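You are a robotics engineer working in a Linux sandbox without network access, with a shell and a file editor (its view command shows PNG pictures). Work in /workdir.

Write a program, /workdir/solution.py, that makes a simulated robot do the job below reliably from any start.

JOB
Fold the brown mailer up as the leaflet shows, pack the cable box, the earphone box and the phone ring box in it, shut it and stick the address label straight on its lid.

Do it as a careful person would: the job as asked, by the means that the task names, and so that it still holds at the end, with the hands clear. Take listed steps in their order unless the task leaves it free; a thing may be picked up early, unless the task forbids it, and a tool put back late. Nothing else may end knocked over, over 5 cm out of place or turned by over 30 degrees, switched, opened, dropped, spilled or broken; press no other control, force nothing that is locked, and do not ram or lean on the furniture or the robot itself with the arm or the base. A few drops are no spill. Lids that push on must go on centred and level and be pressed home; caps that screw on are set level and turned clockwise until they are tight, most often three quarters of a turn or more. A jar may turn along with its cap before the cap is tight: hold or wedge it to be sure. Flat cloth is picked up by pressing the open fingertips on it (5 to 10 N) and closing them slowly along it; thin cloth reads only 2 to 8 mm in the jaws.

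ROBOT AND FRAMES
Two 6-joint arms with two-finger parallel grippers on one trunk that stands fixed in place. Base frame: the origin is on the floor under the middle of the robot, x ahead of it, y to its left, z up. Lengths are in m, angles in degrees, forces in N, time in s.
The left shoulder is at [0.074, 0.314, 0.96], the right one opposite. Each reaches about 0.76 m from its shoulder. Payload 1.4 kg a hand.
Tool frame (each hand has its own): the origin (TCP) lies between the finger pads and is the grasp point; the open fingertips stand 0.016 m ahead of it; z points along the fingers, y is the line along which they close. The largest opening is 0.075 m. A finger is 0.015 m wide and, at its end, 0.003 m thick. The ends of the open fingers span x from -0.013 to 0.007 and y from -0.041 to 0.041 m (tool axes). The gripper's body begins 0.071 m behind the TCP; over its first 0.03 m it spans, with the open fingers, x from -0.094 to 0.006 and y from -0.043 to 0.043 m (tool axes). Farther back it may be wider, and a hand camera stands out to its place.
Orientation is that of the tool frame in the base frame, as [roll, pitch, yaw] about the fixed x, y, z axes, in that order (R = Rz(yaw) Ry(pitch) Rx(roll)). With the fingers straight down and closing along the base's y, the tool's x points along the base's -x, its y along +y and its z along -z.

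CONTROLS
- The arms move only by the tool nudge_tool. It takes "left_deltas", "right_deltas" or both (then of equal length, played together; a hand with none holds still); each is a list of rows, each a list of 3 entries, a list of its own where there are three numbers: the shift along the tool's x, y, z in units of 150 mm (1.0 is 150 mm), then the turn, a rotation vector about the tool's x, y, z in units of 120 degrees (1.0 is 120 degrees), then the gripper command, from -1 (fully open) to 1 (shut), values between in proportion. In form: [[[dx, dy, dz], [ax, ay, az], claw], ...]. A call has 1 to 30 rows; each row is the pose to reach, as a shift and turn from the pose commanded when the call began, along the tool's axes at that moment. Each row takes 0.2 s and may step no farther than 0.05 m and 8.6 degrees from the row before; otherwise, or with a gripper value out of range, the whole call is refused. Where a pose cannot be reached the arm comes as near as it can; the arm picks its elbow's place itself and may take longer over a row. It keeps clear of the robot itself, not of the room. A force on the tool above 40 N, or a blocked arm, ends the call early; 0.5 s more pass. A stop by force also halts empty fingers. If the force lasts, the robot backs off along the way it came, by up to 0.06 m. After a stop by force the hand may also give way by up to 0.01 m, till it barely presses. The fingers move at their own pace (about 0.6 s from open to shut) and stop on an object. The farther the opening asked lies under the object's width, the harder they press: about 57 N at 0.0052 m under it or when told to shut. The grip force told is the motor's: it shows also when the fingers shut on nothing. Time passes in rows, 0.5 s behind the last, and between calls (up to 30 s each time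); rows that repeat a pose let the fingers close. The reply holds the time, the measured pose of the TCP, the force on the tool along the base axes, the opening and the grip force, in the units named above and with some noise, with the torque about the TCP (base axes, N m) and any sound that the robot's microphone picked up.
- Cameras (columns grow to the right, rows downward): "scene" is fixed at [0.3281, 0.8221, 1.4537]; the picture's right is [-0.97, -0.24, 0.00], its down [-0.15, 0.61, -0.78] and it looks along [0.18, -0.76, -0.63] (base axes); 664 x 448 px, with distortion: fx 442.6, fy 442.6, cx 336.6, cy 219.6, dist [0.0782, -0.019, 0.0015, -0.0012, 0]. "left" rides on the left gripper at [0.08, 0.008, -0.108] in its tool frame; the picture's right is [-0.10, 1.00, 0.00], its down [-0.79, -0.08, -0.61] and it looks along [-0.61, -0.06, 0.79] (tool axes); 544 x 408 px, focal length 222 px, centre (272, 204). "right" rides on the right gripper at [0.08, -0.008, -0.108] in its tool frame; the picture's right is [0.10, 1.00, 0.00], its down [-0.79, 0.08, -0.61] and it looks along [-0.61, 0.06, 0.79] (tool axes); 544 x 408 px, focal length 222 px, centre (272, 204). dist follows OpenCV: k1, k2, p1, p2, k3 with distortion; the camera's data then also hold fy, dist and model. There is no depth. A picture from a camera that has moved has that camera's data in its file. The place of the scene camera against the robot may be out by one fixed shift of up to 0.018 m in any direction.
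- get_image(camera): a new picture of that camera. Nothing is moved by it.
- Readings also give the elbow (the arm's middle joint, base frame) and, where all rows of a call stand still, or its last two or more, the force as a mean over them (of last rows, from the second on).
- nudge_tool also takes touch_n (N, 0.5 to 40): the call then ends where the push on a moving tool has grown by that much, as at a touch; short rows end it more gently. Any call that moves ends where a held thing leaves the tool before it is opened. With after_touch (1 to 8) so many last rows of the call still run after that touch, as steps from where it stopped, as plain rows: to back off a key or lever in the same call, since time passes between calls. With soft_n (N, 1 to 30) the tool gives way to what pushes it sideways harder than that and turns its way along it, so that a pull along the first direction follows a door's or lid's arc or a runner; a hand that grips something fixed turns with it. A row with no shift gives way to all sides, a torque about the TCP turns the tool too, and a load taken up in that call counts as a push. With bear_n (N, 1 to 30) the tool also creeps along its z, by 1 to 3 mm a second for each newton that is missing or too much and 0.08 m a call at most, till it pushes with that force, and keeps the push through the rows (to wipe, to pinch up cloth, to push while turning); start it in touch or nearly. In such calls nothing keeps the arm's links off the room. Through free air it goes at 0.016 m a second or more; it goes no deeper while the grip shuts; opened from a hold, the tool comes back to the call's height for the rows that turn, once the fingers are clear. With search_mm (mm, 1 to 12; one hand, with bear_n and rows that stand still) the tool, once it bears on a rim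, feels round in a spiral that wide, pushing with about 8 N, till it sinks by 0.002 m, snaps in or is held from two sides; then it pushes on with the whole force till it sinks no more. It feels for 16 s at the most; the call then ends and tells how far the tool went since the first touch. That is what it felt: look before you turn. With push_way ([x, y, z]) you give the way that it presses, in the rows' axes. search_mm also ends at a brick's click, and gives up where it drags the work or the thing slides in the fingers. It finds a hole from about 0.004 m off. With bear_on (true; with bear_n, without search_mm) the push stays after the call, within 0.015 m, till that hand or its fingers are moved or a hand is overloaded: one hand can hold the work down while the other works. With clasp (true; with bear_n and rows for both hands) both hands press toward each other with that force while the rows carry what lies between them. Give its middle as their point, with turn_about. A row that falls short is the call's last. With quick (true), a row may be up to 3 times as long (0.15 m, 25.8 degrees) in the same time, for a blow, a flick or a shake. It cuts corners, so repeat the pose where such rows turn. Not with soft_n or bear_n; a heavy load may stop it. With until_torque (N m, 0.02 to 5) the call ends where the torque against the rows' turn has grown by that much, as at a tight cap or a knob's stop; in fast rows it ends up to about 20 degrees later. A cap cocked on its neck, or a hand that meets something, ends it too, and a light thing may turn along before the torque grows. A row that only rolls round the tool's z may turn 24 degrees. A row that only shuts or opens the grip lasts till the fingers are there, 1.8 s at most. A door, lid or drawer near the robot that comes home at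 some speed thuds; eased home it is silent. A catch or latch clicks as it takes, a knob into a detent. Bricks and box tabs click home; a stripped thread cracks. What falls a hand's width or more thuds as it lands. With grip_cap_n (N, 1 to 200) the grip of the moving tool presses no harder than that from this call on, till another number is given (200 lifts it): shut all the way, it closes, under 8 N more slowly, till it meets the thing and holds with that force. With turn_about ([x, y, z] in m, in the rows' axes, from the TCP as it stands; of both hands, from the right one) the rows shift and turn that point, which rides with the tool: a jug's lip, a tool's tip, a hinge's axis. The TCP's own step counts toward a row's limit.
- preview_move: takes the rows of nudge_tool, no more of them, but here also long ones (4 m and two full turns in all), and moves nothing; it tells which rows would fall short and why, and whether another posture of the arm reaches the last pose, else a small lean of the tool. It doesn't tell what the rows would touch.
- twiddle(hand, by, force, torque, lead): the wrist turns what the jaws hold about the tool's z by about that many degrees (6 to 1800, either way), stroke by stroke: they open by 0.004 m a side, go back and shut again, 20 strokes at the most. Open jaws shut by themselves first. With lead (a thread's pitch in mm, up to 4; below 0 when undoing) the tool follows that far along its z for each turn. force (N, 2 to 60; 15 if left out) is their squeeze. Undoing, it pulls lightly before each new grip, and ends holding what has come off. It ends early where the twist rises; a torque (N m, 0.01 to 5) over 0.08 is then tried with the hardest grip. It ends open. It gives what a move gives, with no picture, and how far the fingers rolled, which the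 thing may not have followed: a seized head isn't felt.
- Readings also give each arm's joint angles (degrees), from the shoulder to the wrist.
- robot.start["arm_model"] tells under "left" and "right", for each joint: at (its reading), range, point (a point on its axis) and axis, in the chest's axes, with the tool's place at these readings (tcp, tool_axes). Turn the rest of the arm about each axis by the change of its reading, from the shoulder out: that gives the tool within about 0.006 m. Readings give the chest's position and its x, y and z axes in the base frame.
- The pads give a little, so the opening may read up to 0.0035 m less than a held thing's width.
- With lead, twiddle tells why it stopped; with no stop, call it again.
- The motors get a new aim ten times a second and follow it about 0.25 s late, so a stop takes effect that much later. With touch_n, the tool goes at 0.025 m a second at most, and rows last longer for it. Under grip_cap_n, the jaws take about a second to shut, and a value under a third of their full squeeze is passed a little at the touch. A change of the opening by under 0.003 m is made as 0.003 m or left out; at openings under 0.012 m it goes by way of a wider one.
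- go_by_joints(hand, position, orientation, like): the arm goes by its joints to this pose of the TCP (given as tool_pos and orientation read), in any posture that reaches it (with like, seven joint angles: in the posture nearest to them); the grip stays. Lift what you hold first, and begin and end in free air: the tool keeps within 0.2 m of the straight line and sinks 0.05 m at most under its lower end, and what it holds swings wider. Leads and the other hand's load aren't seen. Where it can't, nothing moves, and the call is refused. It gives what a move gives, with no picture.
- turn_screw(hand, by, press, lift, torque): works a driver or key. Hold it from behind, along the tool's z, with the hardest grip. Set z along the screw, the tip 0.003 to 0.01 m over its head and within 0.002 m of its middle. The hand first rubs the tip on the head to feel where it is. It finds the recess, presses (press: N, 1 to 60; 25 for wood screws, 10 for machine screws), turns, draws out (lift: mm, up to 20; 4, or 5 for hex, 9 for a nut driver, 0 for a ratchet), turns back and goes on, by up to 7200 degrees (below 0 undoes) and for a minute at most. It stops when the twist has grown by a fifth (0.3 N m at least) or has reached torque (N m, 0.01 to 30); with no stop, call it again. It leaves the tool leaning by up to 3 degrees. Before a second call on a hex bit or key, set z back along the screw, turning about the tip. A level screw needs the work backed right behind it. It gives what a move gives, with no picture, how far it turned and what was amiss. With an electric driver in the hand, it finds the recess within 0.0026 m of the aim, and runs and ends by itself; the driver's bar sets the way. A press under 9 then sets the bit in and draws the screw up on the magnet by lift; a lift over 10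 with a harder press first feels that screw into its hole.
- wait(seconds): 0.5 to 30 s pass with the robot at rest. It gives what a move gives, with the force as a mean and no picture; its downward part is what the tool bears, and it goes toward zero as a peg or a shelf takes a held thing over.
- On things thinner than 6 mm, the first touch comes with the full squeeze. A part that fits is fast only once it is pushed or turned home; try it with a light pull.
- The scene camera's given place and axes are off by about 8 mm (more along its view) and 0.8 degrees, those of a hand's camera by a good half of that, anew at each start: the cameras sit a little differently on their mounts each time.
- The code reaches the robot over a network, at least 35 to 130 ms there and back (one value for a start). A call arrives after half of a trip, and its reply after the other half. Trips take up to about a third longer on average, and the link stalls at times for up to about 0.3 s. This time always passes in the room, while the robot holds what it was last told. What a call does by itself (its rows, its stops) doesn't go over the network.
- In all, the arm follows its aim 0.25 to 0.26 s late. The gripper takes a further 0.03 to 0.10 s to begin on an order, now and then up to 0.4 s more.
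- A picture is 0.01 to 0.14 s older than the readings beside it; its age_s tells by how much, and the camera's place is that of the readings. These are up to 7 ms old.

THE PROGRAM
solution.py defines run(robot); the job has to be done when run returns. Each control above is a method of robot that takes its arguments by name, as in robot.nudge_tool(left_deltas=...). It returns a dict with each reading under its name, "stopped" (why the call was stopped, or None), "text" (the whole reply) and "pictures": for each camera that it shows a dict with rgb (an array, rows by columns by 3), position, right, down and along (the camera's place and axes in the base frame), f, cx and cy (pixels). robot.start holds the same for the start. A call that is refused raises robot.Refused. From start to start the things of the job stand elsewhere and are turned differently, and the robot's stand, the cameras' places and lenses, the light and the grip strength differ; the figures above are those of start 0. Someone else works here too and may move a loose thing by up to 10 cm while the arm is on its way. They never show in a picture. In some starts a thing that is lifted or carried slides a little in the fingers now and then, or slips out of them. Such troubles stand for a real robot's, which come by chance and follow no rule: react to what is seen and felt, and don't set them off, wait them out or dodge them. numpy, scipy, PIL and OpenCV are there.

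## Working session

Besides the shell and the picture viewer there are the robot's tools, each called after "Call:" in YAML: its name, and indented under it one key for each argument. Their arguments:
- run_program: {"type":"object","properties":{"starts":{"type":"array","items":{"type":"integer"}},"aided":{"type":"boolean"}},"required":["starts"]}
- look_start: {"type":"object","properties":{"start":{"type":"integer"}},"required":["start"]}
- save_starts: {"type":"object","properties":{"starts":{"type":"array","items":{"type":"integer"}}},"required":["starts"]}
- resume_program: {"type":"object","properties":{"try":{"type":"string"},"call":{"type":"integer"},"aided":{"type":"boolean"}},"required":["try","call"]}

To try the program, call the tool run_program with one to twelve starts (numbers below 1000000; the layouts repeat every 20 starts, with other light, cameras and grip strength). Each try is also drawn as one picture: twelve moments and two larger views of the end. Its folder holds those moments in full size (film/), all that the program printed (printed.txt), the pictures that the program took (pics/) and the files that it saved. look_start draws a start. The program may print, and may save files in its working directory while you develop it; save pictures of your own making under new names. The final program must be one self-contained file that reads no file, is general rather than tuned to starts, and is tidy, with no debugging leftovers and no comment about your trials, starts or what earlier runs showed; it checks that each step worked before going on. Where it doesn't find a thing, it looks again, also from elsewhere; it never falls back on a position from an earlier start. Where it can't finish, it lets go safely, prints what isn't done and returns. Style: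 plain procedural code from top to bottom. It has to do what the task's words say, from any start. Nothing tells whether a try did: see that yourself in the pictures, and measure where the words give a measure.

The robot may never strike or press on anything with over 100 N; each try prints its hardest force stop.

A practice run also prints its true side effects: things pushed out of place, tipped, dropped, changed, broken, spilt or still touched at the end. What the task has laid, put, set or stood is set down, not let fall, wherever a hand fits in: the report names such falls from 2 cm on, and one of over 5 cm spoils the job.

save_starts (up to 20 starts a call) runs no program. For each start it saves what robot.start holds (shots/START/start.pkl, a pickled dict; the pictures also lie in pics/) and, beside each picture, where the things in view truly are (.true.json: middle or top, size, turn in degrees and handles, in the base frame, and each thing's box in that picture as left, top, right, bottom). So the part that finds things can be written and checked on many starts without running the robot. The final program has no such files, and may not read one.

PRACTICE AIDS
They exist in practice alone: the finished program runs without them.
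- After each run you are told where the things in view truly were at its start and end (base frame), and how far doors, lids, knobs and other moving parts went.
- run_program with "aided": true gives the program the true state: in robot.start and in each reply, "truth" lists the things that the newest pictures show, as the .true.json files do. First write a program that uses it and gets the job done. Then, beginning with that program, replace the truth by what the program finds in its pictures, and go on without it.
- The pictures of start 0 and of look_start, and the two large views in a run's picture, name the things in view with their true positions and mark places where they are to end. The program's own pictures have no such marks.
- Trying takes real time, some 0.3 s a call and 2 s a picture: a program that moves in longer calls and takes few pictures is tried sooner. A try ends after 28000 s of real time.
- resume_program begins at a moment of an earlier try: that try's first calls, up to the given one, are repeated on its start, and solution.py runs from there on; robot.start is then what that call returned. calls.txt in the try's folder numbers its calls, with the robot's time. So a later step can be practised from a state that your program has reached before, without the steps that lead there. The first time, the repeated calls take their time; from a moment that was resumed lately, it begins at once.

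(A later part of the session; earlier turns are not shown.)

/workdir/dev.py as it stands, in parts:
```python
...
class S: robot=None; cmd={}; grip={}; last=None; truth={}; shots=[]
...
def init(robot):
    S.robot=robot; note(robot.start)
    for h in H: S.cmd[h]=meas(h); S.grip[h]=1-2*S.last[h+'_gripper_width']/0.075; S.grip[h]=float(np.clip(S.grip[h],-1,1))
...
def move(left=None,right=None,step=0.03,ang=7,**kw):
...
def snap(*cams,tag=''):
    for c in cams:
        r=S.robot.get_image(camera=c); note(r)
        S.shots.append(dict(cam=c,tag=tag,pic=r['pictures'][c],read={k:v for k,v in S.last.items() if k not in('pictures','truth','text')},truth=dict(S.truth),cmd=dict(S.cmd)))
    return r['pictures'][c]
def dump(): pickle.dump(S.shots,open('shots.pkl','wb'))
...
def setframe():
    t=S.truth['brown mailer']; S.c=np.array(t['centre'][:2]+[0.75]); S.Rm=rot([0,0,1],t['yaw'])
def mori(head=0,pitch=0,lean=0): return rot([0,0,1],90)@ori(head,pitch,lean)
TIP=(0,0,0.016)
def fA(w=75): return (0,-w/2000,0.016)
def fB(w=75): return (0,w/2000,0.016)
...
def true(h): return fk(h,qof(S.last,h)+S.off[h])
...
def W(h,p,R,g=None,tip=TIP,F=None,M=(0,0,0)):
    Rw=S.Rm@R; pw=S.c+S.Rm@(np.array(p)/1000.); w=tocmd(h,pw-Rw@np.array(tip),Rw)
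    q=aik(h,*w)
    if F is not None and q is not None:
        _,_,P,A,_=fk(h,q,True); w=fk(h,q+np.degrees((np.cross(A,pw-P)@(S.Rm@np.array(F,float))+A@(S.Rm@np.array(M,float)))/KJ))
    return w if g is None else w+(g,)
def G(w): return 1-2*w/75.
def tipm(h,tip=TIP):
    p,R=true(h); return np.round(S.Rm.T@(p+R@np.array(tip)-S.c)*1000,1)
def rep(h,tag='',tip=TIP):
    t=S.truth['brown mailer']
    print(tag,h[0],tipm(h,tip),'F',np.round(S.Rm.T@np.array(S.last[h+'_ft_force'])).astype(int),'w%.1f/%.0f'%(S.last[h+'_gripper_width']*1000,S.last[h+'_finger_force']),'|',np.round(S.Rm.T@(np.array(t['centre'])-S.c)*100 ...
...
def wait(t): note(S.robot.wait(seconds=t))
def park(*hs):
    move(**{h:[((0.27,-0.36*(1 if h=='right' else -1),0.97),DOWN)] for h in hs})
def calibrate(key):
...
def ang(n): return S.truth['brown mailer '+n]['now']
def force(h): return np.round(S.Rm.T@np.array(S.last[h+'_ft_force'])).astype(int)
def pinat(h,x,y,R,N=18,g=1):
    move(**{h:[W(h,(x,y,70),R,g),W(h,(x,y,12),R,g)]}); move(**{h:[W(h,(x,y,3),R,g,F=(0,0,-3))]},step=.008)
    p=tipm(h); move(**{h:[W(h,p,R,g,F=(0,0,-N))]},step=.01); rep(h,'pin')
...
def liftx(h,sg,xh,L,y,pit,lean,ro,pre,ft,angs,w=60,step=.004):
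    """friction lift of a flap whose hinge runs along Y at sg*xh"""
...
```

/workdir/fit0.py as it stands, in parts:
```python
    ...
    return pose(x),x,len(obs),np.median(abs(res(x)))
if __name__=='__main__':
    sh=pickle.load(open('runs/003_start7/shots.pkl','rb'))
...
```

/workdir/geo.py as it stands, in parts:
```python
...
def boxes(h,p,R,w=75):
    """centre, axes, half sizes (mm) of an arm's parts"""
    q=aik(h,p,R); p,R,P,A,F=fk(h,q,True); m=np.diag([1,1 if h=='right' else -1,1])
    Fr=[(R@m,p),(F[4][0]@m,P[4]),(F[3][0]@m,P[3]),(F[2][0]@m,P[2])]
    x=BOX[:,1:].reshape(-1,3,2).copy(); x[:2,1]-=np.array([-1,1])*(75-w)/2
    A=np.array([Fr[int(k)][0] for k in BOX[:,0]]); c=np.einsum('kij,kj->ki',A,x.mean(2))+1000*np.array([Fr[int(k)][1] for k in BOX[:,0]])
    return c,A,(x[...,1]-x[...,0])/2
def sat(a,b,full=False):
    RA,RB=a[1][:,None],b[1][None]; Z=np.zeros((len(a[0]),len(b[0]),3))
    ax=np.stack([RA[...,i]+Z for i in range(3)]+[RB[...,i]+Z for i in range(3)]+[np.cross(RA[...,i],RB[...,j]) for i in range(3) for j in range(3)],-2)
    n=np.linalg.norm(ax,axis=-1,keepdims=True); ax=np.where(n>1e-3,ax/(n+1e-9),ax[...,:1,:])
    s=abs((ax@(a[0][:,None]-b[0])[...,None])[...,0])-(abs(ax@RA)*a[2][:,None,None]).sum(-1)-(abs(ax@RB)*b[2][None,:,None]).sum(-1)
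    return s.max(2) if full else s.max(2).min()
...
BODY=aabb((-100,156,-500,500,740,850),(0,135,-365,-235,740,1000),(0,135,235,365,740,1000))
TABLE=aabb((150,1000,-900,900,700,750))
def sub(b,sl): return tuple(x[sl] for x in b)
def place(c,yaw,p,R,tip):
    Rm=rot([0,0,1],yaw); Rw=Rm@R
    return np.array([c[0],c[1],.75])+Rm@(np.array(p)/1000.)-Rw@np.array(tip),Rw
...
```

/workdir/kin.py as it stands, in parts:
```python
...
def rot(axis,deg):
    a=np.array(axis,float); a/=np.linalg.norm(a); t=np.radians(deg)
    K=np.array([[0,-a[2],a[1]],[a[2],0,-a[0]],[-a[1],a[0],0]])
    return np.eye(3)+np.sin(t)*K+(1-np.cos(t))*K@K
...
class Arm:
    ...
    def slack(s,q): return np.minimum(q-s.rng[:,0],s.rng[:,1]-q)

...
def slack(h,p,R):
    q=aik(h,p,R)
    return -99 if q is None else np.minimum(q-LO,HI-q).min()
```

View /workdir/start0/pics/000_scene.png

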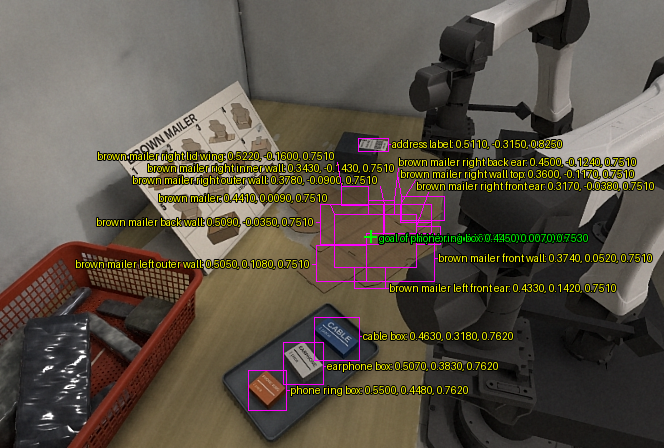

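```bash
cd /workdir; ls v runs; cat runs/024*/printed.txt; cat shots/7/pics/*scene*.true.json | head -c 6000
```

```text
runs:
002_start0
003_start7
004_start7
005_start7
006_start7
007_start7
008_start7
009_start7
010_start7
011_start10
012_start10
013_start10
014_start10
015_start10
016_start18
017_start18
018_start10
019_start10
020_start10
021_start10
022_start10
023_start10
024_start10

v:
a.png
b.png
m0.png
m1.png
pin l [-28.4  69.7  -2.6] F [ 1  0 19] w0.0/46 | [0 0 2] -96.0 0 | 
10 r [126.6  76.8  12.8] F [7 0 0] w60.5/3 | [0 0 2] -96.0 0 | rbe=13
20 r [124.5  76.5  19.3] F [ 7 -1  1] w60.5/4 | [-1  0  2] -96.0 0 | rbe=21
30 r [121.7  76.8  25.2] F [ 6 -2  3] w60.5/3 | [-1  0  2] -96.0 0 | rbe=30
40 r [117.7  76.8  31. ] F [5 1 3] w60.5/3 | [-1  0  2] -96.0 0 | rbe=38
off r [148.5  76.1  30.5] F [ 0  1 -1] w59.9/0 | [-1  0  2] -96.0 0 | rbe=14
pin l [-26.7 161.8  -1.6] F [ 0 -2 20] w0.0/46 | [-2 -6  2] -96.0 0 | rbe=14
10 r [114.9 169.1  15.5] F [ 6 -2  0] w60.5/3 | [-2 -6  2] -96.0 0 | rbe=14 rwing=14
20 r [113.1 169.4  21.5] F [ 5  2 -1] w60.5/3 | [-2 -6  2] -96.0 0 | rbe=14 rwing=20
30 r [110.7 169.   25.4] F [ 6 -1  1] w60.5/3 | [-2 -6  2] -96.0 0 | rbe=14 rwing=26
40 r [107.9 168.7  29. ] F [ 8 -3  2] w60.5/4 | [-2 -6  2] -96.0 0 | rbe=14 rwing=32
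off r [142.5 168.   31.3] F [-1  2  0] w59.9/0 | [-2 -6  2] -96.0 0 | rbe=14 rwing=11
pin l [-43.3 -14.3  -1.6] F [ 2  0 19] w0.0/45 | [0 0 1] -95.0 0 | rbe=14 rwing=11
10 r [204.9 -25.1  19.5] F [ 5 -1  0] w60.5/3 | [0 0 1] -95.0 0 | rbe=14? riw=6 rwing=11? row=3 rwt=7
20 r [198.1 -24.7  38.9] F [5 0 1] w60.5/2 | [0 0 1] -95.0 0 | rbe=14? riw=14 rwing=11? row=5 rwt=14
30 r [163.1 -17.9  58.4] F [1 0 0] w59.9/0 | [0 0 1] -95.0 0 | rbe=14? riw=-1 rwing=11? rwt=7
off r [223.4 -25.3  59.3] F [-1  1  0] w59.9/0 | [0 0 1] -95.0 0 | rbe=14? riw=-1 rwing=11? rwt=7
 r [176.9  -2.9  49.8] F [-1 -2  0] w40.0/0 | [0 0 1] -95.0 0 | rbe=14? riw=-1 rwing=11? rwt=7
      -0.0
 r [146.1  -3.6  68.6] F [0 2 0] w40.0/0 | [0 0 1] -95.0 0 | rbe=14? riw=-1 rwing=11? rwt=7
      -0.0
 r [111.1  -2.8  48.4] F [ 0 -1  1] w40.0/0 | [0 0 1] -95.0 0 | rbe=14 riw=-1 rwing=11? rwt=7
      -0.0
 r [97.  -2.5 44.3] F [0 1 0] w40.0/0 | [0 0 1] -95.0 0 | rbe=14 riw=-1? rwing=11? rwt=7
      -0.0
 r [85.7 -4.  45.2] F [1 0 0] w40.0/0 | [0 0 1] -95.0 0 | rbe=14 riw=-1? rwing=11? rwt=7
      -0.0
 r [75.4 -2.1 46.9] F [ 0  1 -1] w40.0/0 | [0 0 1] -95.0 0 | rbe=14 riw=-1? rwing=11? rwt=7
      -0.0
 r [66.6 -2.3 47.4] F [ 0 -1  0] w40.0/0 | [0 0 1] -95.0 0 | rbe=14 riw=-1? rwing=11? rwt=7
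      -0.0
 r [84.  -0.8 45.9] F [0 0 0] w40.0/0 | [0 0 1] -95.0 0 | rbe=14 riw=-1 rwing=11? rwt=7
{"time_s": 0.0, "things": [{"name": "brown mailer", "centre": [0.306, 0.012, 0.751], "size": [0.176, 0.103, 0.003], "yaw": -93.0, "tilt": 0, "foot_top_z": [0.75, 0.753], "box": [273, 237, 341, 312]}, {"name": "cable box", "centre": [0.475, 0.304, 0.762], "size": [0.08, 0.04, 0.016], "yaw": -140.0, "tilt": 0, "foot_top_z": [0.754, 0.77], "box": [333, 155, 349, 174]}, {"name": "brown mailer inside", "top": [0.31, 0.011, 0.753], "size": [0.132, 0.076], "yaw": -93.0}, {"name": "earphone box", "centre": [0.428, 0.366, 0.762], "size": [0.062, 0.042, 0.017], "yaw": -148.0, "tilt": 0, "foot_top_z": [0.754, 0.771]}, {"name": "phone ring box", "centre": [0.381, 0.428, 0.762], "size": [0.05, 0.04, 0.016], "yaw": -137.0, "tilt": 0, "foot_top_z": [0.754, 0.77], "box": [277, 141, 286, 156]}, {"name": "address label", "centre": [0.411, -0.315, 0.825], "size": [0.056, 0.078, 0.0], "yaw": -90.0, "tilt": 0, "foot_top_z": [0.825, 0.826], "box": [395, 359, 457, 409]}, {"name": "brown mailer right front ear", "centre": [0.223, -0.092, 0.751], "handles": [[0.226, -0.109, 0.751]], "moves": "turns", "axis": [-1.0, 0.04, 0.0], "pivot": [0.221, -0.07, 0.751], "now": -0.0, "shut_open": [90.0, 0.0], "box": [263, 311, 294, 338]}, {"name": "brown mailer front wall", "centre": [0.226, 0.015, 0.751], "moves": "turns", "axis": [0.04, 1.0, 0.0], "pivot": [0.255, 0.014, 0.751], "now": 0.0, "shut_open": [90.0, 0.0], "box": [248, 247, 291, 319]}, {"name": "brown mailer right outer wall", "centre": [0.301, -0.106, 0.751], "moves": "turns", "axis": [-1.0, 0.04, 0.0], "pivot": [0.302, -0.077, 0.751], "now": -0.0, "shut_open": [90.0, 0.0], "box": [291, 299, 350, 338]}, {"name": "brown mailer right wall top", "centre":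 [0.3, -0.138, 0.751], "moves": "turns", "axis": [-1.0, 0.04, 0.0], "pivot": [0.3, -0.135, 0.751], "now": -0.0, "shut_open": [90.0, 0.0], "box": [300, 323, 350, 340]}, {"name": "brown mailer right back ear", "centre": [0.381, -0.099, 0.751], "handles": [[0.376, -0.116, 0.751]], "moves": "turns", "axis": [-1.0, 0.04, 0.0], "pivot": [0.384, -0.077, 0.751], "now": 0.0, "shut_open": [90.0, 0.0], "box": [342, 291, 369, 317]}, {"name": "brown mailer back wall", "centre": [0.387, 0.008, 0.751], "moves": "turns", "axis": [-0.04, -1.0, 0.0], "pivot": [0.358, 0.009, 0.751], "now": -0.0, "shut_open": [90.0, 0.0], "box": [319, 232, 367, 298]}, {"name": "brown mailer right inner wall", "centre": [0.298, -0.17, 0.751], "handles": [[0.297, -0.19, 0.751]], "moves": "turns", "axis": [-1.0, 0.04, 0.0], "pivot": [0.3, -0.141, 0.751], "now": -0.0, "shut_open": [90.0, 0.0], "box": [300, 327, 358, 368]}, {"name": "brown mailer left front ear", "centre": [0.232, 0.122, 0.751], "handles": [[0.237, 0.139, 0.751]], "moves": "turns", "axis": [1.0, -0.04, 0.0], "pivot": [0.229, 0.1, 0.751], "now": -0.0, "shut_open": [90.0, 0.0], "box": [248, 233, 273, 253]}, {"name": "brown mailer left outer wall", "centre": [0.312, 0.129, 0.751], "moves": "turns", "axis": [1.0, -0.04, 0.0], "pivot": [0.31, 0.1, 0.751], "now": -0.0, "shut_open": [90.0, 0.0], "box": [268, 224, 318, 246]}, {"name": "brown mailer left back ear", "centre": [0.39, 0.115, 0.751], "handles": [[0.387, 0.132, 0.751]], "moves": "turns", "axis": [1.0, -0.04, 0.0], "pivot": [0.391, 0.093, 0.751], "now": 0.0, "shut_open": [90.0, 0.0], "box": [317, 221, 341, 237]}]}
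```

```bash
cd /workdir; cat > box.py <<'E'
import numpy as np
from kin import rot
def mirror(P): return P+[(-x,y) for x,y in P[::-1]]
PAN={'base':(None,None,None,mirror([(88.3,-51.5),(88.3,51.5)])),
 'fw':('base',(0,-51.5),(-1,0),mirror([(85,-51.5),(85,-109.5)])),
 'bw':('base',(0,51.5),(1,0),mirror([(85,51.5),(85,109.3)])),
 'lid':('bw',(0,109.3),(1,0),mirror([(77,109.3),(77,209)])),
 'tuck':('lid',(0,209),(1,0),mirror([(73.3,209),(72,243),(66,256),(52,261.5)]))}
for s,n in((1,'r'),(-1,'l')):
    ear=[(85,108),(105.6,106),(131.3,91.8),(132.5,60.5),(128,54.5),(85,54.5)]
    PAN[n+'be']=('bw',(85*s,0),(0,-s),[(x*s,y) for x,y in ear])
    PAN[n+'fe']=('fw',(85*s,0),(0,-s),[(x*s,-y) for x,y in ear])
    PAN[n+'ow']=('base',(88.3*s,0),(0,-s),[(88.3*s,-53.2),(146.4*s,-53.2),(146.4*s,53.2),(88.3*s,53.2)])
    PAN[n+'wt']=(n+'ow',(146.4*s,0),(0,-s),[(146.4*s,-49),(153.1*s,-49),(153.1*s,49),(146.4*s,49)])
    PAN[n+'iw']=(n+'wt',(153.1*s,0),(0,-s),[(153.1*s,-49),(208.6*s,-46.6),(208.6*s,46.6),(153.1*s,49)])
    PAN[n+'wing']=('lid',(76.8*s,0),(0,-s),[(x*s,y) for x,y in[(76.8,203),(126,186.6),(126.5,154.5),(112,135),(99,120.5),(86,113),(76.8,111.5)]])
def frames(**a):
    F={'base':(np.eye(3),np.zeros(3))}
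    for n,(par,p,ax,_) in PAN.items():
        if par:
            r=rot((*ax,0),a.get(n,0)); p=np.array((*p,1.5)); R,t=F[par]; F[n]=(R@r,R@(p-r@p)+t)
    return F
def on(n,x,y,z=1.5,**a):
    R,t=frames(**a)[n]; return R@np.array((x,y,z),float)+t
def grid(x0,x1,y0,y1,z0,z1,s=9):
    ax=[np.linspace(a,b,int(abs(b-a)/s)+2) for a,b in((x0,x1),(y0,y1),(z0,z1))]
    P=np.stack(np.meshgrid(*ax,indexing='ij'),-1); m=np.ones(P.shape[:3],bool); m[1:-1,1:-1,1:-1]=False
    return P[m]
FZ=np.array([16,13,10,5,-1,-8,-15.5,-24,-33,-43,-53,-70]);FX=np.array([1,-1.5,-6.9,-11.4,-16.8,-23,-29,-36,-44,-53,-62,-80]);FT=np.array([3.2,3.2,3.3,3.6,4.3,5.2,7,10.5,14.5,18.5,22,24])
FING=np.array([(x,y,z) for z,x0,t in zip(FZ,FX,FT) for x in np.linspace(x0,6.5,int((6.5-x0)/7)+2) for y in(0,t*(0.35+0.65*(x-x0)/(6.5-x0)))])
BULK=np.vstack([grid(-96,8,-44,44,-103,-70),grid(-74,-14,-28,28,-190,-100),grid(62,100,-28,12,-140,-88),grid(0,70,-16,6,-125,-105)])
def cloud(h,w):
    """finger A, finger B, bulk (tool frame, mm)"""
    return FING*[1,-1,1]-[0,w/2,0],FING+[0,w/2,0],BULK*[1,1 if h=='right' else -1,1]
def pdist(P,n,F):
    R,t=F[n]; Q=(P-t)@R; V=np.array(PAN[n][3]); E=np.roll(V,-1,0)-V
    N=E[:,::-1]*[1,-1]/np.linalg.norm(E,axis=1)[:,None]; N*=np.sign(((V-V.mean(0))*N).sum(1))[:,None]
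    d=(Q[:,:2]@N.T-(V*N).sum(1)).max(1)
    return np.hypot(np.maximum(d,0),Q[:,2]-1.5)-1.5
def clear(P,F,skip=()):
    return min((pdist(P,n,F).min(),n) for n in PAN if n not in skip)
E
cat > d3.py <<'E'
from dev import *
from geo import *
import box,itertools
def ev(c,yaw,h,p,R,tip,w):
    w_=place(c,yaw,p,R,tip); s=slack(h,*w_)
    return s,(boxes(h,*w_,w) if s>0 else None)
def pts(h,p,R,tip,w): return [(x-np.array(tip)*1000)@R.T+p for x in box.cloud(h,w)]
if __name__=='__main__':
  c=(.42,-.037);yaw=-96
  path=[(box.on('rbe',118,85,bw=b,rbe=90),mori(0,pt,0),box.frames(bw=b,rbe=90)) for b,pt in((0,0),(30,15),(60,30),(85,38))]
  RB=[]
  for p,R,F in path:
    s,b=ev(c,yaw,'right',p,R,(0,0,.004),3); RB.append(b); print(s,box.clear(np.vstack(pts('right',p,R,(0,0,.004),3)),F,['rbe']))
  res=[]
  for x,y,head,pit,lean in itertools.product((-60,-30,0),(-20,10,30),(0,-30,-60,-90),(0,15,30),(-45,-30,0,20)):
    R=mori(head,pit,lean); p=np.array((x,y,3.)); s,b=ev(c,yaw,'left',p,R,TIP,0)
    if s<5: continue
    P=np.vstack(pts('left',p,R,TIP,0)); P=P[P[:,2]>15] ; 
    res.append((min(sat(b,r) for r in RB),min(box.clear(P,F,['base','fw','low','lwt','liw','lfe'])[0] for _,_,F in path),sat(b,BODY),sat(sub(b,slice(2,None)),TABLE),s,x,y,head,pit,lean))
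  for x in(-60,-30,0):
   for y in(10,30):
    r=sorted([r for r in res if r[5]==x and r[6]==y],key=lambda r:-min(r[:4]))[:2]; print(np.round(r))
E
python3 d3.py
```

```text
21.8275666699936 (np.float64(19.5), 'bw')
49.980967044414285 (np.float64(20.167709129633696), 'bw')
64.62885746467364 (np.float64(21.607695154586747), 'bw')
52.116220364351975 (np.float64(11.75792328918453), 'lid')
[[ 35.  30. 177.  30.  56. -60.  10. -90.  30.  20.]
 [  9.  34. 178.  38.  60. -60.  10. -90.  15.  20.]]
[[ 11.  14. 198.  38.  59. -60.  30. -90.  15.  20.]
 [ 35.  10. 187.  30.  55. -60.  30. -90.  30.  20.]]
[[ 26.   8. 117.  17.  59. -30.  10.   0.  30. -30.]
 [  5.  30. 174.  30.  59. -30.  10. -90.  30.  20.]]
[[  5.  10. 192.  30.  58. -30.  30. -90.  30.  20.]
 [  5.  -1. 202.  43.  53. -30.  30. -90.  30.   0.]]
[[  1.  -1. 179.  27.  51.   0.  10.   0.   0. -30.]
 [ 21.  -1. 146.   1.  56.   0.  10.   0.  15. -45.]]
[[ 21.  -1. 166.   1.  55.   0.  30.   0.  15. -45.]
 [  0.  -1. 163.  24.  67.   0.  30.   0.  15. -30.]]
```

```bash
cd /workdir; cat > solution.py <<'E'
import sys,itertools; sys.path.insert(0,'/workdir')
from dev import *
import box
def run(robot):
    init(robot); setframe(); calibrate('10'); park('left','right'); h='right'
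    P=mori(-90,30,20)
    pinat('left',-55,20,P,24); move(left=[W('left',tipm('left'),P,1,F=(4,0,-24))])
    liftx(h,1,85,47,76,15,9,.5,7,1.3,(20,40,55),step=.006)
    w=40;A=fA(w);O=mori(0,10,40)
    move(right=[W(h,(150,80,30),O,G(w),A),W(h,(140,80,4),O,G(w),A)]); rep(h,'low',A)
    move(right=[W(h,(112,80,8),O,G(w),A)],step=.01); rep(h,'in',A)
    def arc(a,lean): return W(h,box.on('rbe',115,80,0,rbe=a),mori(0,10,lean),G(w),A)
    for a in(45,70,90,110,130):
        move(right=[arc(a,min(40,80-a))]); rep(h,a,A)
        move(right=[arc(a-45,min(40,110-a))]); x=ang('right back ear'); wait(10); print('   set',x,ang('right back ear'))
    wait(30); print(ang('right back ear'))
    snap('scene','right'); dump()
E
```

```text
(no output)
```

Call:
run_program:
  starts: [10]
  aided: true

```text
start 10: the program ran to its end; ended at 128 s after 34 calls; force stops 0; side effects: ob box is still touched; ob box right back ear is still touched; picture: runs/025_start10/film.png
truly, at the start (base frame, m): brown mailer middle [0.42, -0.037, 0.751], turned -96.0 degrees; cable box middle [0.519, 0.364, 0.762], turned 41.0 degrees; brown mailer inside top [0.424, -0.037, 0.753], turned -96.0 degrees; earphone box middle [0.568, 0.303, 0.762], turned 33.0 degrees; phone ring box middle [0.616, 0.242, 0.762], turned 44.0 degrees; address label middle [0.511, -0.415, 0.825], turned -90.0 degrees; brown mailer right front ear middle [0.33, -0.135, 0.751], turned to -0.0 degrees (shut 90.0, open 0.0); brown mailer front wall middle [0.34, -0.028, 0.751], turned to 0.0 degrees (shut 90.0, open 0.0); brown mailer right outer wall middle [0.407, -0.153, 0.751], turned to -0.0 degrees (shut 90.0, open 0.0); brown mailer right wall top middle [0.404, -0.185, 0.751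], turned to -0.0 degrees (shut 90.0, open 0.0); brown mailer right inner wall middle [0.4, -0.217, 0.751], turned to -0.0 degrees (shut 90.0, open 0.0); brown mailer left front ear middle [0.353, 0.079, 0.751], turned to -0.0 degrees (shut 90.0, open 0.0); brown mailer right back ear middle [0.487, -0.152, 0.751], turned to 0.0 degrees (shut 90.0, open 0.0); brown mailer back wall middle [0.5, -0.045, 0.751], turned to -0.0 degrees (shut 90.0, open 0.0); brown mailer left outer wall middle [0.433, 0.08, 0.751], turned to -0.0 degrees (shut 90.0, open 0.0); brown mailer left wall top middle [0.436, 0.112, 0.751], turned to -0.0 degrees (shut 90.0, open 0.0)
truly, at the end (base frame, m): brown mailer middle [0.42, -0.038, 0.751], turned -96.0 degrees; cable box middle [0.519, 0.364, 0.762], turned 41.0 degrees; brown mailer inside top [0.424, -0.038, 0.753], turned -96.0 degrees; earphone box middle [0.568, 0.303, 0.762], turned 33.0 degrees; phone ring box middle [0.616, 0.242, 0.762], turned 44.0 degrees; address label middle [0.511, -0.415, 0.825], turned -90.0 degrees; brown mailer right back ear middle [0.49, -0.129, 0.774], turned to 95.1 degrees (shut 90.0, open 0.0); brown mailer left outer wall middle [0.433, 0.079, 0.751], turned to 0.0 degrees (shut 90.0, open 0.0); brown mailer back wall middle [0.501, -0.046, 0.751], turned to 0.0 degrees (shut 90.0, open 0.0); brown mailer left back ear middle [0.511, 0.061, 0.752], turned to 0.0 degrees (shut 90.0, open 0.0); brown mailer left wall top middle [0.437, 0.111, 0.752], turned to -0.0 degrees (shut 90.0, open 0.0); brown mailer right outer wall middle [0.408, -0.155, 0.752], turned to -0.0 degrees (shut 90.0, open 0.0); brown mailer right lid wing middle [0.569, -0.152, 0.752], turned to -0.0 degrees (shut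 90.0, open 0.0); brown mailer left front ear middle [0.353, 0.078, 0.751], turned to 0.0 degrees (shut 90.0, open 0.0); brown mailer lid middle [0.579, -0.055, 0.752], turned to -0.0 degrees (shut 90.0, open 0.0); brown mailer left inner wall middle [0.44, 0.143, 0.752], turned to -0.0 degrees (shut 90.0, open 0.0)
truly, parts that move: brown mailer right front ear turns from 90 (shut) to 0 (open) degrees: -0 at the start, -0 to -0 on the way, -0 at the end; brown mailer front wall turns from 90 (shut) to 0 (open) degrees: 0 at the start, 0 to 0 on the way, 0 at the end; brown mailer right outer wall turns from 90 (shut) to 0 (open) degrees: -0 at the start, -0 to -0 on the way, -0 at the end; brown mailer right wall top turns from 90 (shut) to 0 (open) degrees: -0 at the start, -0 to -0 on the way, -0 at the end; brown mailer right inner wall turns from 90 (shut) to 0 (open) degrees: -0 at the start, -0 to -0 on the way, -0 at the end; brown mailer left front ear turns from 90 (shut) to 0 (open) degrees: -0 at the start, -0 to -0 on the way, 0 at the end; brown mailer right back ear turns from 90 (shut) to 0 (open) degrees: 0 at the start, 0 to 105.5 on the way, 95.1 at the end; brown mailer back wall turns from 90 (shut) to 0 (open) degrees: -0 at the start, -0 to 0.1 on the way, 0 at the end
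pin l [-64.1   9.6  -2.5] F [ 2  0 21] w0.0/46 | [0 0 1] -96.0 0 | 
20 r [125.4  77.1  17.7] F [ 6 -2  2] w60.5/4 | [0 0 1] -96.0 0 | rbe=20
40 r [117.4  77.4  30.7] F [ 8 -1  3] w60.5/3 | [0 0 1] -96.0 0 | rbe=39
55 r [110.5  77.7  37.8] F [ 6 -2  4] w60.5/3 | [0 0 1] -96.0 0 | rbe=51
off r [148.1  73.3  38.4] F [-1  2 -1] w59.9/0 | [0 0 1] -96.0 0 | rbe=22
low r [145.5  80.9   6. ] F [ 0 -2  0] w40.0/0 | [0 0 1] -96.0 0 | rbe=22
in r [115.5  79.3   8. ] F [1 0 0] w40.0/0 | [0 0 1] -96.0 0 | rbe=27
45 r [109.3  78.7  16.5] F [ 0  3 -1] w40.0/0 | [0 0 1] -96.0 0 | rbe=42
   set 23.6 23.6
70 r [101.7  78.8  27.8] F [ 1 -3  0] w40.0/0 | [0 0 1] -96.0 0 | rbe=66
   set 37.6 36.9
90 r [91.5 79.4 33.3] F [0 2 0] w40.0/0 | [0 0 1] -96.0 0 | rbe=86
   set 51.3 51.2
!! no ik right [ 0.4915 -0.0957  0.7838]
!! slack right -99 None
   extra: {'right hand out of reach, approached as far as the arm can': 'row 8 (row 8: joint 4 at its end (1 is at the shoulder); short by 0.005 m and 6.0 degrees)'}
STOPPED None
110 r [83.9 82.5 34.1] F [1 0 0] w40.0/0 | [0 0 1] -96.0 0 | rbe=100
   set 77.7 77.5
!! no ik right [ 0.4924 -0.0868  0.7703]
!! slack right -99 None
   extra: {'right hand out of reach, approached as far as the arm can': 'row 5 (row 5: joint 4 at its end (1 is at the shoulder); short by 0.006 m and 6.0 degrees)'}
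STOPPED None
130 r [83.7 80.6 24.1] F [-1  2  1] w40.0/0 | [0 0 1] -96.0 0 | rbe=106
   set 96.0 95.7
95.1
```

```bash
cd /workdir; cat runs/025_start10/calls.txt | cut -c1-150 | tail -22; cat > solution.py <<'E'
import sys,itertools; sys.path.insert(0,'/workdir')
from dev import *
import box
def run(robot):
    init(robot); S.c=np.array([.42,-.037,.75]); S.Rm=rot([0,0,1],-96); calibrate('10'); h='right'
    O=mori(0,10,35)
    move(right=[W(h,(130,80,70),O,G(40))]); move(right=[W(h,(135,80,30),O,1)]); rep(h,'free')
    def at(a,r=33): return W(h,box.on('rbe',85+r,80,-2,rbe=a),O,1)
    def push(a,t):
        move(right=[at(x) for x in np.arange(ang('right back ear')-10,a,15)]+[at(a)]); x=ang('right back ear')
        for k in range(int(t//30)): wait(30)
        y=ang('right back ear'); F=force(h)
        move(right=[at(x) for x in np.arange(a,a-70,-15)]); z=ang('right back ear'); wait(20); print(a,t,'held',x,y,F,'set',z,ang('right back ear'))
    push(90,0);push(90,0);push(90,30);push(90,120);push(110,0);push(130,0);push(130,60);push(150,0);push(170,0)
E
```

```text
13 24.2 s nudge_tool
14 25.6 s nudge_tool
15 27.6 s nudge_tool
16 28.8 s nudge_tool
17 29.9 s nudge_tool
18 30.7 s nudge_tool
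19 41.3 s wait
20 42.9 s nudge_tool
21 44.5 s nudge_tool
22 55.1 s wait
23 57.3 s nudge_tool
24 58.9 s nudge_tool
25 69.5 s wait
26 71.7 s nudge_tool
27 73.3 s nudge_tool
28 83.9 s wait
29 85.5 s nudge_tool
30 86.3 s nudge_tool
31 96.9 s wait
32 127.5 s wait
33 127.6 s get_image
34 127.7 s get_image
```

Call:
resume_program:
  try: "025_start10"
  call: 25
  aided: true

```text
start 10: the program ran to its end; ended at 502 s after 36 calls; force stops 0; side effects: ob box is still touched; ob box right back ear is still touched; picture: runs/026_start10/film.png
truly, at the start (base frame, m): brown mailer middle [0.42, -0.037, 0.751], turned -96.0 degrees; cable box middle [0.519, 0.364, 0.762], turned 41.0 degrees; brown mailer inside top [0.424, -0.037, 0.753], turned -96.0 degrees; earphone box middle [0.568, 0.303, 0.762], turned 33.0 degrees; phone ring box middle [0.616, 0.242, 0.762], turned 44.0 degrees; address label middle [0.511, -0.415, 0.825], turned -90.0 degrees; brown mailer right front ear middle [0.33, -0.135, 0.751], turned to -0.0 degrees (shut 90.0, open 0.0); brown mailer front wall middle [0.34, -0.028, 0.751], turned to 0.0 degrees (shut 90.0, open 0.0); brown mailer right outer wall middle [0.407, -0.153, 0.751], turned to -0.0 degrees (shut 90.0, open 0.0); brown mailer right wall top middle [0.404, -0.185, 0.751], turned to -0.0 degrees (shut 90.0, open 0.0); brown mailer right inner wall middle [0.4, -0.217, 0.751], turned to -0.0 degrees (shut 90.0, open 0.0); brown mailer left front ear middle [0.353, 0.079, 0.751], turned to -0.0 degrees (shut 90.0, open 0.0); brown mailer right back ear middle [0.487, -0.152, 0.751], turned to 0.0 degrees (shut 90.0, open 0.0); brown mailer back wall middle [0.5, -0.045, 0.751], turned to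 -0.0 degrees (shut 90.0, open 0.0); brown mailer left outer wall middle [0.433, 0.08, 0.751], turned to -0.0 degrees (shut 90.0, open 0.0); brown mailer left wall top middle [0.436, 0.112, 0.751], turned to -0.0 degrees (shut 90.0, open 0.0)
truly, at the end (base frame, m): brown mailer middle [0.42, -0.04, 0.751], turned -96.0 degrees; cable box middle [0.519, 0.364, 0.762], turned 41.0 degrees; brown mailer inside top [0.424, -0.041, 0.753], turned -96.0 degrees; earphone box middle [0.568, 0.303, 0.762], turned 33.0 degrees; phone ring box middle [0.616, 0.242, 0.762], turned 44.0 degrees; address label middle [0.511, -0.415, 0.825], turned -90.0 degrees; brown mailer right back ear middle [0.491, -0.123, 0.772], turned to 117.3 degrees (shut 90.0, open 0.0); brown mailer left outer wall middle [0.433, 0.077, 0.751], turned to 0.0 degrees (shut 90.0, open 0.0); brown mailer left back ear middle [0.51, 0.058, 0.751], turned to 0.0 degrees (shut 90.0, open 0.0); brown mailer left wall top middle [0.436, 0.109, 0.752], turned to -0.0 degrees (shut 90.0, open 0.0); brown mailer back wall middle [0.501, -0.049, 0.751], turned to 0.0 degrees (shut 90.0, open 0.0); brown mailer right lid wing middle [0.569, -0.154, 0.752], turned to -0.0 degrees (shut 90.0, open 0.0); brown mailer right outer wall middle [0.408, -0.157, 0.752], turned to -0.0 degrees (shut 90.0, open 0.0); brown mailer left front ear middle [0.353, 0.075, 0.751], turned to 0.0 degrees (shut 90.0, open 0.0); brown mailer left inner wall middle [0.439, 0.14, 0.752], turned to 0.0 degrees (shut 90.0, open 0.0); brown mailer right wall top middle [0.405, -0.189, 0.752], turned to -0.0 degrees (shut 90.0, open 0.0)
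truly, parts that move: brown mailer right front ear turns from 90 (shut) to 0 (open) degrees: -0 at the start, -0 to -0 on the way, -0 at the end; brown mailer front wall turns from 90 (shut) to 0 (open) degrees: 0 at the start, 0 to 0 on the way, 0 at the end; brown mailer right outer wall turns from 90 (shut) to 0 (open) degrees: -0 at the start, -0 to -0 on the way, -0 at the end; brown mailer right wall top turns from 90 (shut) to 0 (open) degrees: -0 at the start, -0 to -0 on the way, -0 at the end; brown mailer right inner wall turns from 90 (shut) to 0 (open) degrees: -0 at the start, -0 to -0 on the way, 0 at the end; brown mailer left front ear turns from 90 (shut) to 0 (open) degrees: -0 at the start, -0 to -0 on the way, 0 at the end; brown mailer right back ear turns from 90 (shut) to 0 (open) degrees: 0 at the start, 0 to 156.3 on the way, 117.3 at the end; brown mailer back wall turns from 90 (shut) to 0 (open) degrees: -0 at the start, -0 to 0.1 on the way, 0 at the end
free r [132.1  83.1  35.7] F [ 0  0 -1] w0.0/46 | [0 0 1] -96.0 0 | rbe=42
90 0 held 79.0 79.0 [ 0 -1  0] set 48.4 47.7
90 0 held 78.7 78.7 [ 1 -1 -1] set 48.0 47.3
90 30 held 78.7 81.1 [ 1  0 -1] set 50.7 50.0
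90 120 held 81.8 86.5 [0 1 0] set 51.0 50.3
110 0 held 103.2 103.2 [ 1  1 -1] set 63.5 61.8
130 0 held 119.5 119.5 [ 1 -1  1] set 77.6 76.7
130 60 held 118.8 121.0 [ 2 -1  0] set 80.5 79.5
150 0 held 138.1 138.1 [ 1 -2  0] set 99.2 98.4
170 0 held 156.3 156.3 [ 1 -1  1] set 118.3 117.3
```

```bash
cd /workdir; cat >> box.py <<'E'
def held(n,x,y,az,cam=1,**a):
    """tool pose gripping panel n at flat (x,y); az: flat direction from the grip to the hand's body; cam: side of the camera"""
    b=np.array([np.cos(np.radians(az)),np.sin(np.radians(az)),0]); z=-b; xt=cam*np.cross([0,0,1],b)
    R,t=frames(**a)[n]; return R@np.array((x,y,1.5))+t,R@np.array([xt,np.cross(z,xt),z]).T
E
cat > d4.py <<'E'
from d3 import *
for c in((.306,.012),(.25,-.07),(.36,.03)):
  for gam in(0,15,30):
    print(c,gam)
    for bw,wg,lid in((0,45,0),(30,45,0),(60,35,0),(90,20,0),(90,0,0),(110,0,0),(130,0,0),(130,15,0)):
        a=dict(bw=bw,lwing=wg,lid=lid); p,R=box.held('lwing',-108,165,180-gam,1,**a)
        s,b=ev(c,-90,'left',p,R,(0,0,.004),3)
        if b: print('  ',bw,wg,'slack %.0f table %.0f body %.0f'%(s,sat(sub(b,slice(1,None)),TABLE),sat(b,BODY)),np.round(aik('left',*place(c,-90,p,R,(0,0,.004)))))
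        else: print('  ',bw,wg,'no',aik('left',*place(c,-90,p,R,(0,0,.004))))
E
python3 d4.py
```

```text
(0.306, 0.012) 0
   0 45 slack 44 table 16 body 212 [ 9. 56. 81. 34. 46. 12.]
   30 45 slack 49 table 67 body 147 [ 11.  29. 121.  -7.  51.  12.]
   60 35 slack 25 table 37 body 88 [  9.  20. 150. -55.  43.   7.]
   90 20 no [   5.4607   41.3268  161.2613 -112.5881   25.4607   -0.    ]
   90 0 no [  1.8675  40.9562 145.8342 -96.7904   1.8675  -0.    ]
   110 0 no [   2.28     44.1477  157.372  -111.5198    2.28    -20.    ]
   130 0 no [   2.8295   60.5267  163.553  -134.0797    2.8295  -40.    ]
   130 15 no [  6.0497  88.4908 154.6234 177.7908  20.007  -11.4203]
(0.306, 0.012) 15
   0 45 slack 15 table -2 body 204 [ 9. 76. 43. 73. 44. -2.]
   30 45 slack 48 table 74 body 182 [ 11.  37. 100.  24.  50.   0.]
   60 35 slack 39 table 67 body 123 [ 11.  15. 136. -16.  45.  -7.]
   90 20 slack 16 table 42 body 51 [  9.  11. 159. -52.  33. -25.]
   90 0 slack 14 table 42 body 139 [  5.  19. 133.  10.  16. -71.]
   110 0 slack 16 table 36 body 64 [  7.  10. 156. -26.  18. -70.]
   130 0 slack 1 table 25 body -19 [  9.  28. 174. -79.  22. -71.]
   130 15 no [  14.0703   79.6731  173.4914 -159.4194   35.1132  -41.4778]
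(0.306, 0.012) 30
   0 45 no None
   30 45 slack 34 table 77 body 204 [ 13.  50.  75.  54.  51. -10.]
   60 35 slack 48 table 99 body 149 [ 14.  19. 119.  15.  50. -18.]
   90 20 slack 26 table 74 body 82 [ 15.   1. 149. -15.  45. -36.]
   90 0 slack 30 table 74 body 139 [ 10.  14. 128.  20.  32. -70.]
   110 0 slack 20 table 66 body 58 [ 14.  -1. 155. -12.  37. -68.]
   130 0 no [ 20.5637   7.4775 177.5443 -62.6887  45.7368 -67.9309]
   130 15 no [  27.6494   59.6567  182.954  -136.4577   59.192   -48.1854]
(0.25, -0.07) 0
   0 45 slack 47 table 16 body 159 [21. 48. 98. 14. 49. 28.]
   30 45 slack 45 table 67 body 91 [ 26.  24. 130. -20.  61.  26.]
   60 35 slack 18 table 37 body 50 [ 30.  19. 157. -67.  63.  16.]
   90 20 no [  31.0375   44.1753  167.2522 -121.4275   51.0375   -0.    ]
   90 0 no [  20.7923   40.3645  154.9082 -105.2727   20.7923   -0.    ]
   110 0 no [  26.0458   47.3175  164.7504 -122.0679   26.0458  -20.    ]
   130 0 no [  33.1759   68.556   168.2422 -146.7982   33.1759  -40.    ]
   130 15 no [  44.4975   91.2066  161.3846 -174.0816   56.6319  -32.6455]
(0.25, -0.07) 15
   0 45 slack 41 table -2 body 186 [20. 62. 72. 46. 43. 14.]
   30 45 slack 53 table 74 body 126 [ 25.  30. 112.   9.  55.  16.]
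   60 35 slack 31 table 67 body 67 [ 30.  11. 144. -30.  59.   8.]
   90 20 slack 9 table 42 body 10 [ 34.  12. 166. -70.  55. -11.]
   90 0 slack 23 table 42 body 68 [ 24.  15. 152. -43.  28. -30.]
   110 0 slack 7 table 36 body 1 [ 32.  15. 168. -70.  40. -38.]
   130 0 no [  43.9663   46.9505  177.2644 -120.1318   54.5687  -49.2557]
   130 15 no [  56.4585   79.4398  172.9184 -160.1524   77.4528  -38.8923]
(0.25, -0.07) 30
   0 45 no None
   30 45 slack 50 table 77 body 150 [25. 42. 90. 38. 53.  5.]
   60 35 slack 47 table 99 body 94 [ 30.  14. 128.   1.  59.  -1.]
   90 20 slack 20 table 74 body 44 [ 38.  -1. 155. -30.  63. -17.]
   90 0 slack 33 table 74 body 83 [ 29.   7. 142.  -9.  41. -41.]
   110 0 slack 13 table 66 body 16 [ 40.  -3. 162. -35.  57. -43.]
   130 0 no [ 56.8049  15.7851 177.2433 -79.9899  78.1591 -49.0825]
   130 15 no [  67.6749   47.1179  178.1741 -121.3307   97.9539  -37.7773]
(0.36, 0.03) 0
   0 45 slack 37 table 16 body 200 [ 6. 69. 54. 51. 45.  8.]
   30 45 slack 47 table 67 body 201 [  7.  37. 105.   2.  49.   8.]
   60 35 slack 37 table 37 body 137 [  5.  26. 137. -46.  39.   4.]
   90 20 no [  0.781   40.5282 149.3554 -99.8836  20.781   -0.    ]
   90 0 no [  -1.3527   60.5223   89.0637  120.4141    1.3527 -180.    ]
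   110 0 no [ -1.5974  54.8465 106.3147 108.8387   1.5974 160.    ]
   130 0 no [ -1.8995  55.6168 118.0827  96.3006   1.8995 140.    ]
   130 15 no [  -0.3907   79.2485  144.2022 -174.4072   14.7028    0.9895]
(0.36, 0.03) 15
   0 45 no None
   30 45 slack 47 table 74 body 216 [ 8. 47. 81. 36. 49. -4.]
   60 35 slack 40 table 67 body 176 [  7.  24. 122.  -7.  42. -12.]
   90 20 slack 26 table 42 body 106 [  4.  18. 146. -40.  28. -30.]
   90 0 slack 13 table 42 body 193 [  1.  30. 114.  31.  15. -84.]
   110 0 slack 14 table 36 body 129 [  2.  18. 140.  -4.  16. -84.]
   130 0 slack 15 table 25 body 57 [  2.  23. 160. -49.  17. -84.]
   130 15 no [   4.6543   59.467   166.4229 -130.9242   25.7238  -42.8886]
(0.36, 0.03) 30
   0 45 no None
   30 45 slack 17 table 77 body 184 [  9.  65.  45.  71.  51. -15.]
   60 35 slack 46 table 99 body 201 [  9.  29. 104.  24.  48. -23.]
   90 20 slack 39 table 74 body 133 [  9.  11. 136.  -7.  41. -42.]
   90 0 slack 29 table 74 body 193 [  6.  25. 113.  33.  31. -78.]
   110 0 slack 31 table 66 body 116 [  8.   9. 141.  -2.  33. -77.]
   130 0 slack 10 table 50 body 25 [ 10.  10. 165. -47.  37. -77.]
   130 15 no [  13.9695   36.252   174.2255 -101.1285   46.1527  -53.4198]
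```

```bash
cd /workdir; cat > d5.py <<'E'
from d3 import *
c=(.306,.012);yaw=-93
RB=[];FF=[]
for bw,wg,gam in((0,45,10),(30,45,10),(60,35,10),(90,20,10),(90,0,10),(105,0,15),(120,0,15)):
    a=dict(bw=bw,lwing=wg); p,R=box.held('lwing',-108,165,180-gam,1,**a); s,b=ev(c,yaw,'left',p,R,(0,0,.004),3); print(s); RB.append(b);FF.append(box.frames(**a))
res=[]
for x,y,head,pit,lean in itertools.product((0,30,60),(-35,0),(0,30,60,90),(0,15,30),(-45,-30,-15,0,20,30,45)):
    R=mori(head,pit,lean); p=np.array((x,y,3.)); s,b=ev(c,yaw,'right',p,R,TIP,0)
    if s<5: continue
    P=np.vstack(pts('right',p,R,TIP,0)); P=P[P[:,2]>15]
    res.append((min(sat(b,r) for r in RB if r),min(box.clear(P,F,['base','fw','row','rwt','riw','rfe'])[0] for F in FF),sat(b,BODY),sat(sub(b,slice(2,None)),TABLE),s,x,y,head,pit,lean))
for x in(0,30,60):
   for y in(-35,0):
    r=sorted([r for r in res if r[5]==x and r[6]==y],key=lambda r:-min(r[:4]))[:2]; print(np.round(r))
E
python3 d5.py
```

```text
22.948617191244793
46.849772294946476
37.463949992110656
17.178968870168376
8.07359097009239
14.03173570468504
14.032929321749151
[[ 18.  29.  11.  24.  48.   0. -35.  90.  15. -30.]
 [ 41.  29.   2.  17.  33.   0. -35.  90.  30. -30.]]
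[[ 10.  -1.  49.  67.  44.   0.   0.   0.   0.   0.]
 [ 19.  -1.  32.  24.  51.   0.   0.  90.  15. -30.]]
[[ 27.  29.  15.  27.  59.  30. -35.  90.   0. -30.]
 [ 43.  29.   9.  24.  41.  30. -35.  90.  15. -30.]]
[[ 40.  -1.  47.  67.  47.  30.   0.   0.   0.   0.]
 [ 19.  -1.  29.  27.  60.  30.   0.  90.   0. -30.]]
[[ 51.  29.  14.  27.  50.  60. -35.  90.   0. -30.]
 [ 72.  29.   7.  24.  33.  60. -35.  90.  15. -30.]]
[[ 68.  -1.  46.  67.  51.  60.   0.   0.   0.   0.]
 [ 42.  -1.  28.  27.  53.  60.   0.  90.   0. -30.]]
```

```bash
cd /workdir; cat >> dev.py <<'E'
import box
GP=(0,0,.004)
def frame(cx,cy,yaw): S.c=np.array([cx,cy,.75]); S.Rm=rot([0,0,1],yaw)
def holdw(h,n,x,y,az,cam=1,g=1,F=None,M=(0,0,0),off=(0,0,0),**a):
    p,R=box.held(n,x,y,az,cam,**a); return W(h,p+off,R,g,GP,F,M)
def unpin(h,up=50):
    p,R=true(h); R=S.Rm.T@R; move(**{h:[W(h,tipm(h)+[0,0,2],R),W(h,tipm(h)+[0,0,up],R)]})
def pinf(h,x,y,P,N,F=(0,0)):
    pinat(h,x,y,P,N); move(**{h:[W(h,tipm(h),P,1,F=(*F,-N))]})
E
cat > solution.py <<'E'
import sys,itertools; sys.path.insert(0,'/workdir')
from dev import *
def run(robot):
    init(robot); setframe(); calibrate('7'); park('left','right'); h='left'
    pinf('right',30,150,mori(45,15,10),20,(-4,0))
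    liftx(h,-1,76.8,49.5,170,20,9,.5,8,2,(20,40,55),step=.006)
    unpin('right'); setframe(); pinf('right',45,-30,mori(90,10,-30),22)
    w=30;A=fB(w); p,O=box.held('lwing',-108,165,170,1,lwing=45)
    move(left=[W(h,(-150,165,50),O,G(w),A),W(h,(-140,165,6),O,G(w),A)]); rep(h,'low',A)
    move(left=[W(h,(-108,165,8),O,G(w),A)],step=.01); rep(h,'in',A)
    move(left=[holdw(h,'lwing',-108,165,170,g=G(12),lwing=45)],step=.01); rep(h,'mid',GP)
    move(left=[holdw(h,'lwing',-108,165,170,g=1,lwing=45)]*3,grip_cap_n=30); rep(h,'grip',GP); snap('scene','left')
    for bw,wg,lid in((15,45,0),(30,45,0),(60,35,0),(80,20,0),(80,0,0),(80,-15,0),(80,0,0),(90,0,-20),(100,0,-45)):
        n=box.frames(bw=bw)['bw'][0][:,2]
        move(left=[holdw(h,'lwing',-108,165,170,F=n*2,bw=bw,lwing=wg,lid=lid)],step=.015,ang=5); snap('scene'); rep(h,(bw,wg,lid),GP)
    move(left=[holdw(h,'lwing',-108,165,170,g=G(50),bw=bw,lwing=wg,lid=lid)]*4); snap('scene'); rep(h,'open',GP)
    snap('right','left'); dump()
E
```

```text
(no output)
```

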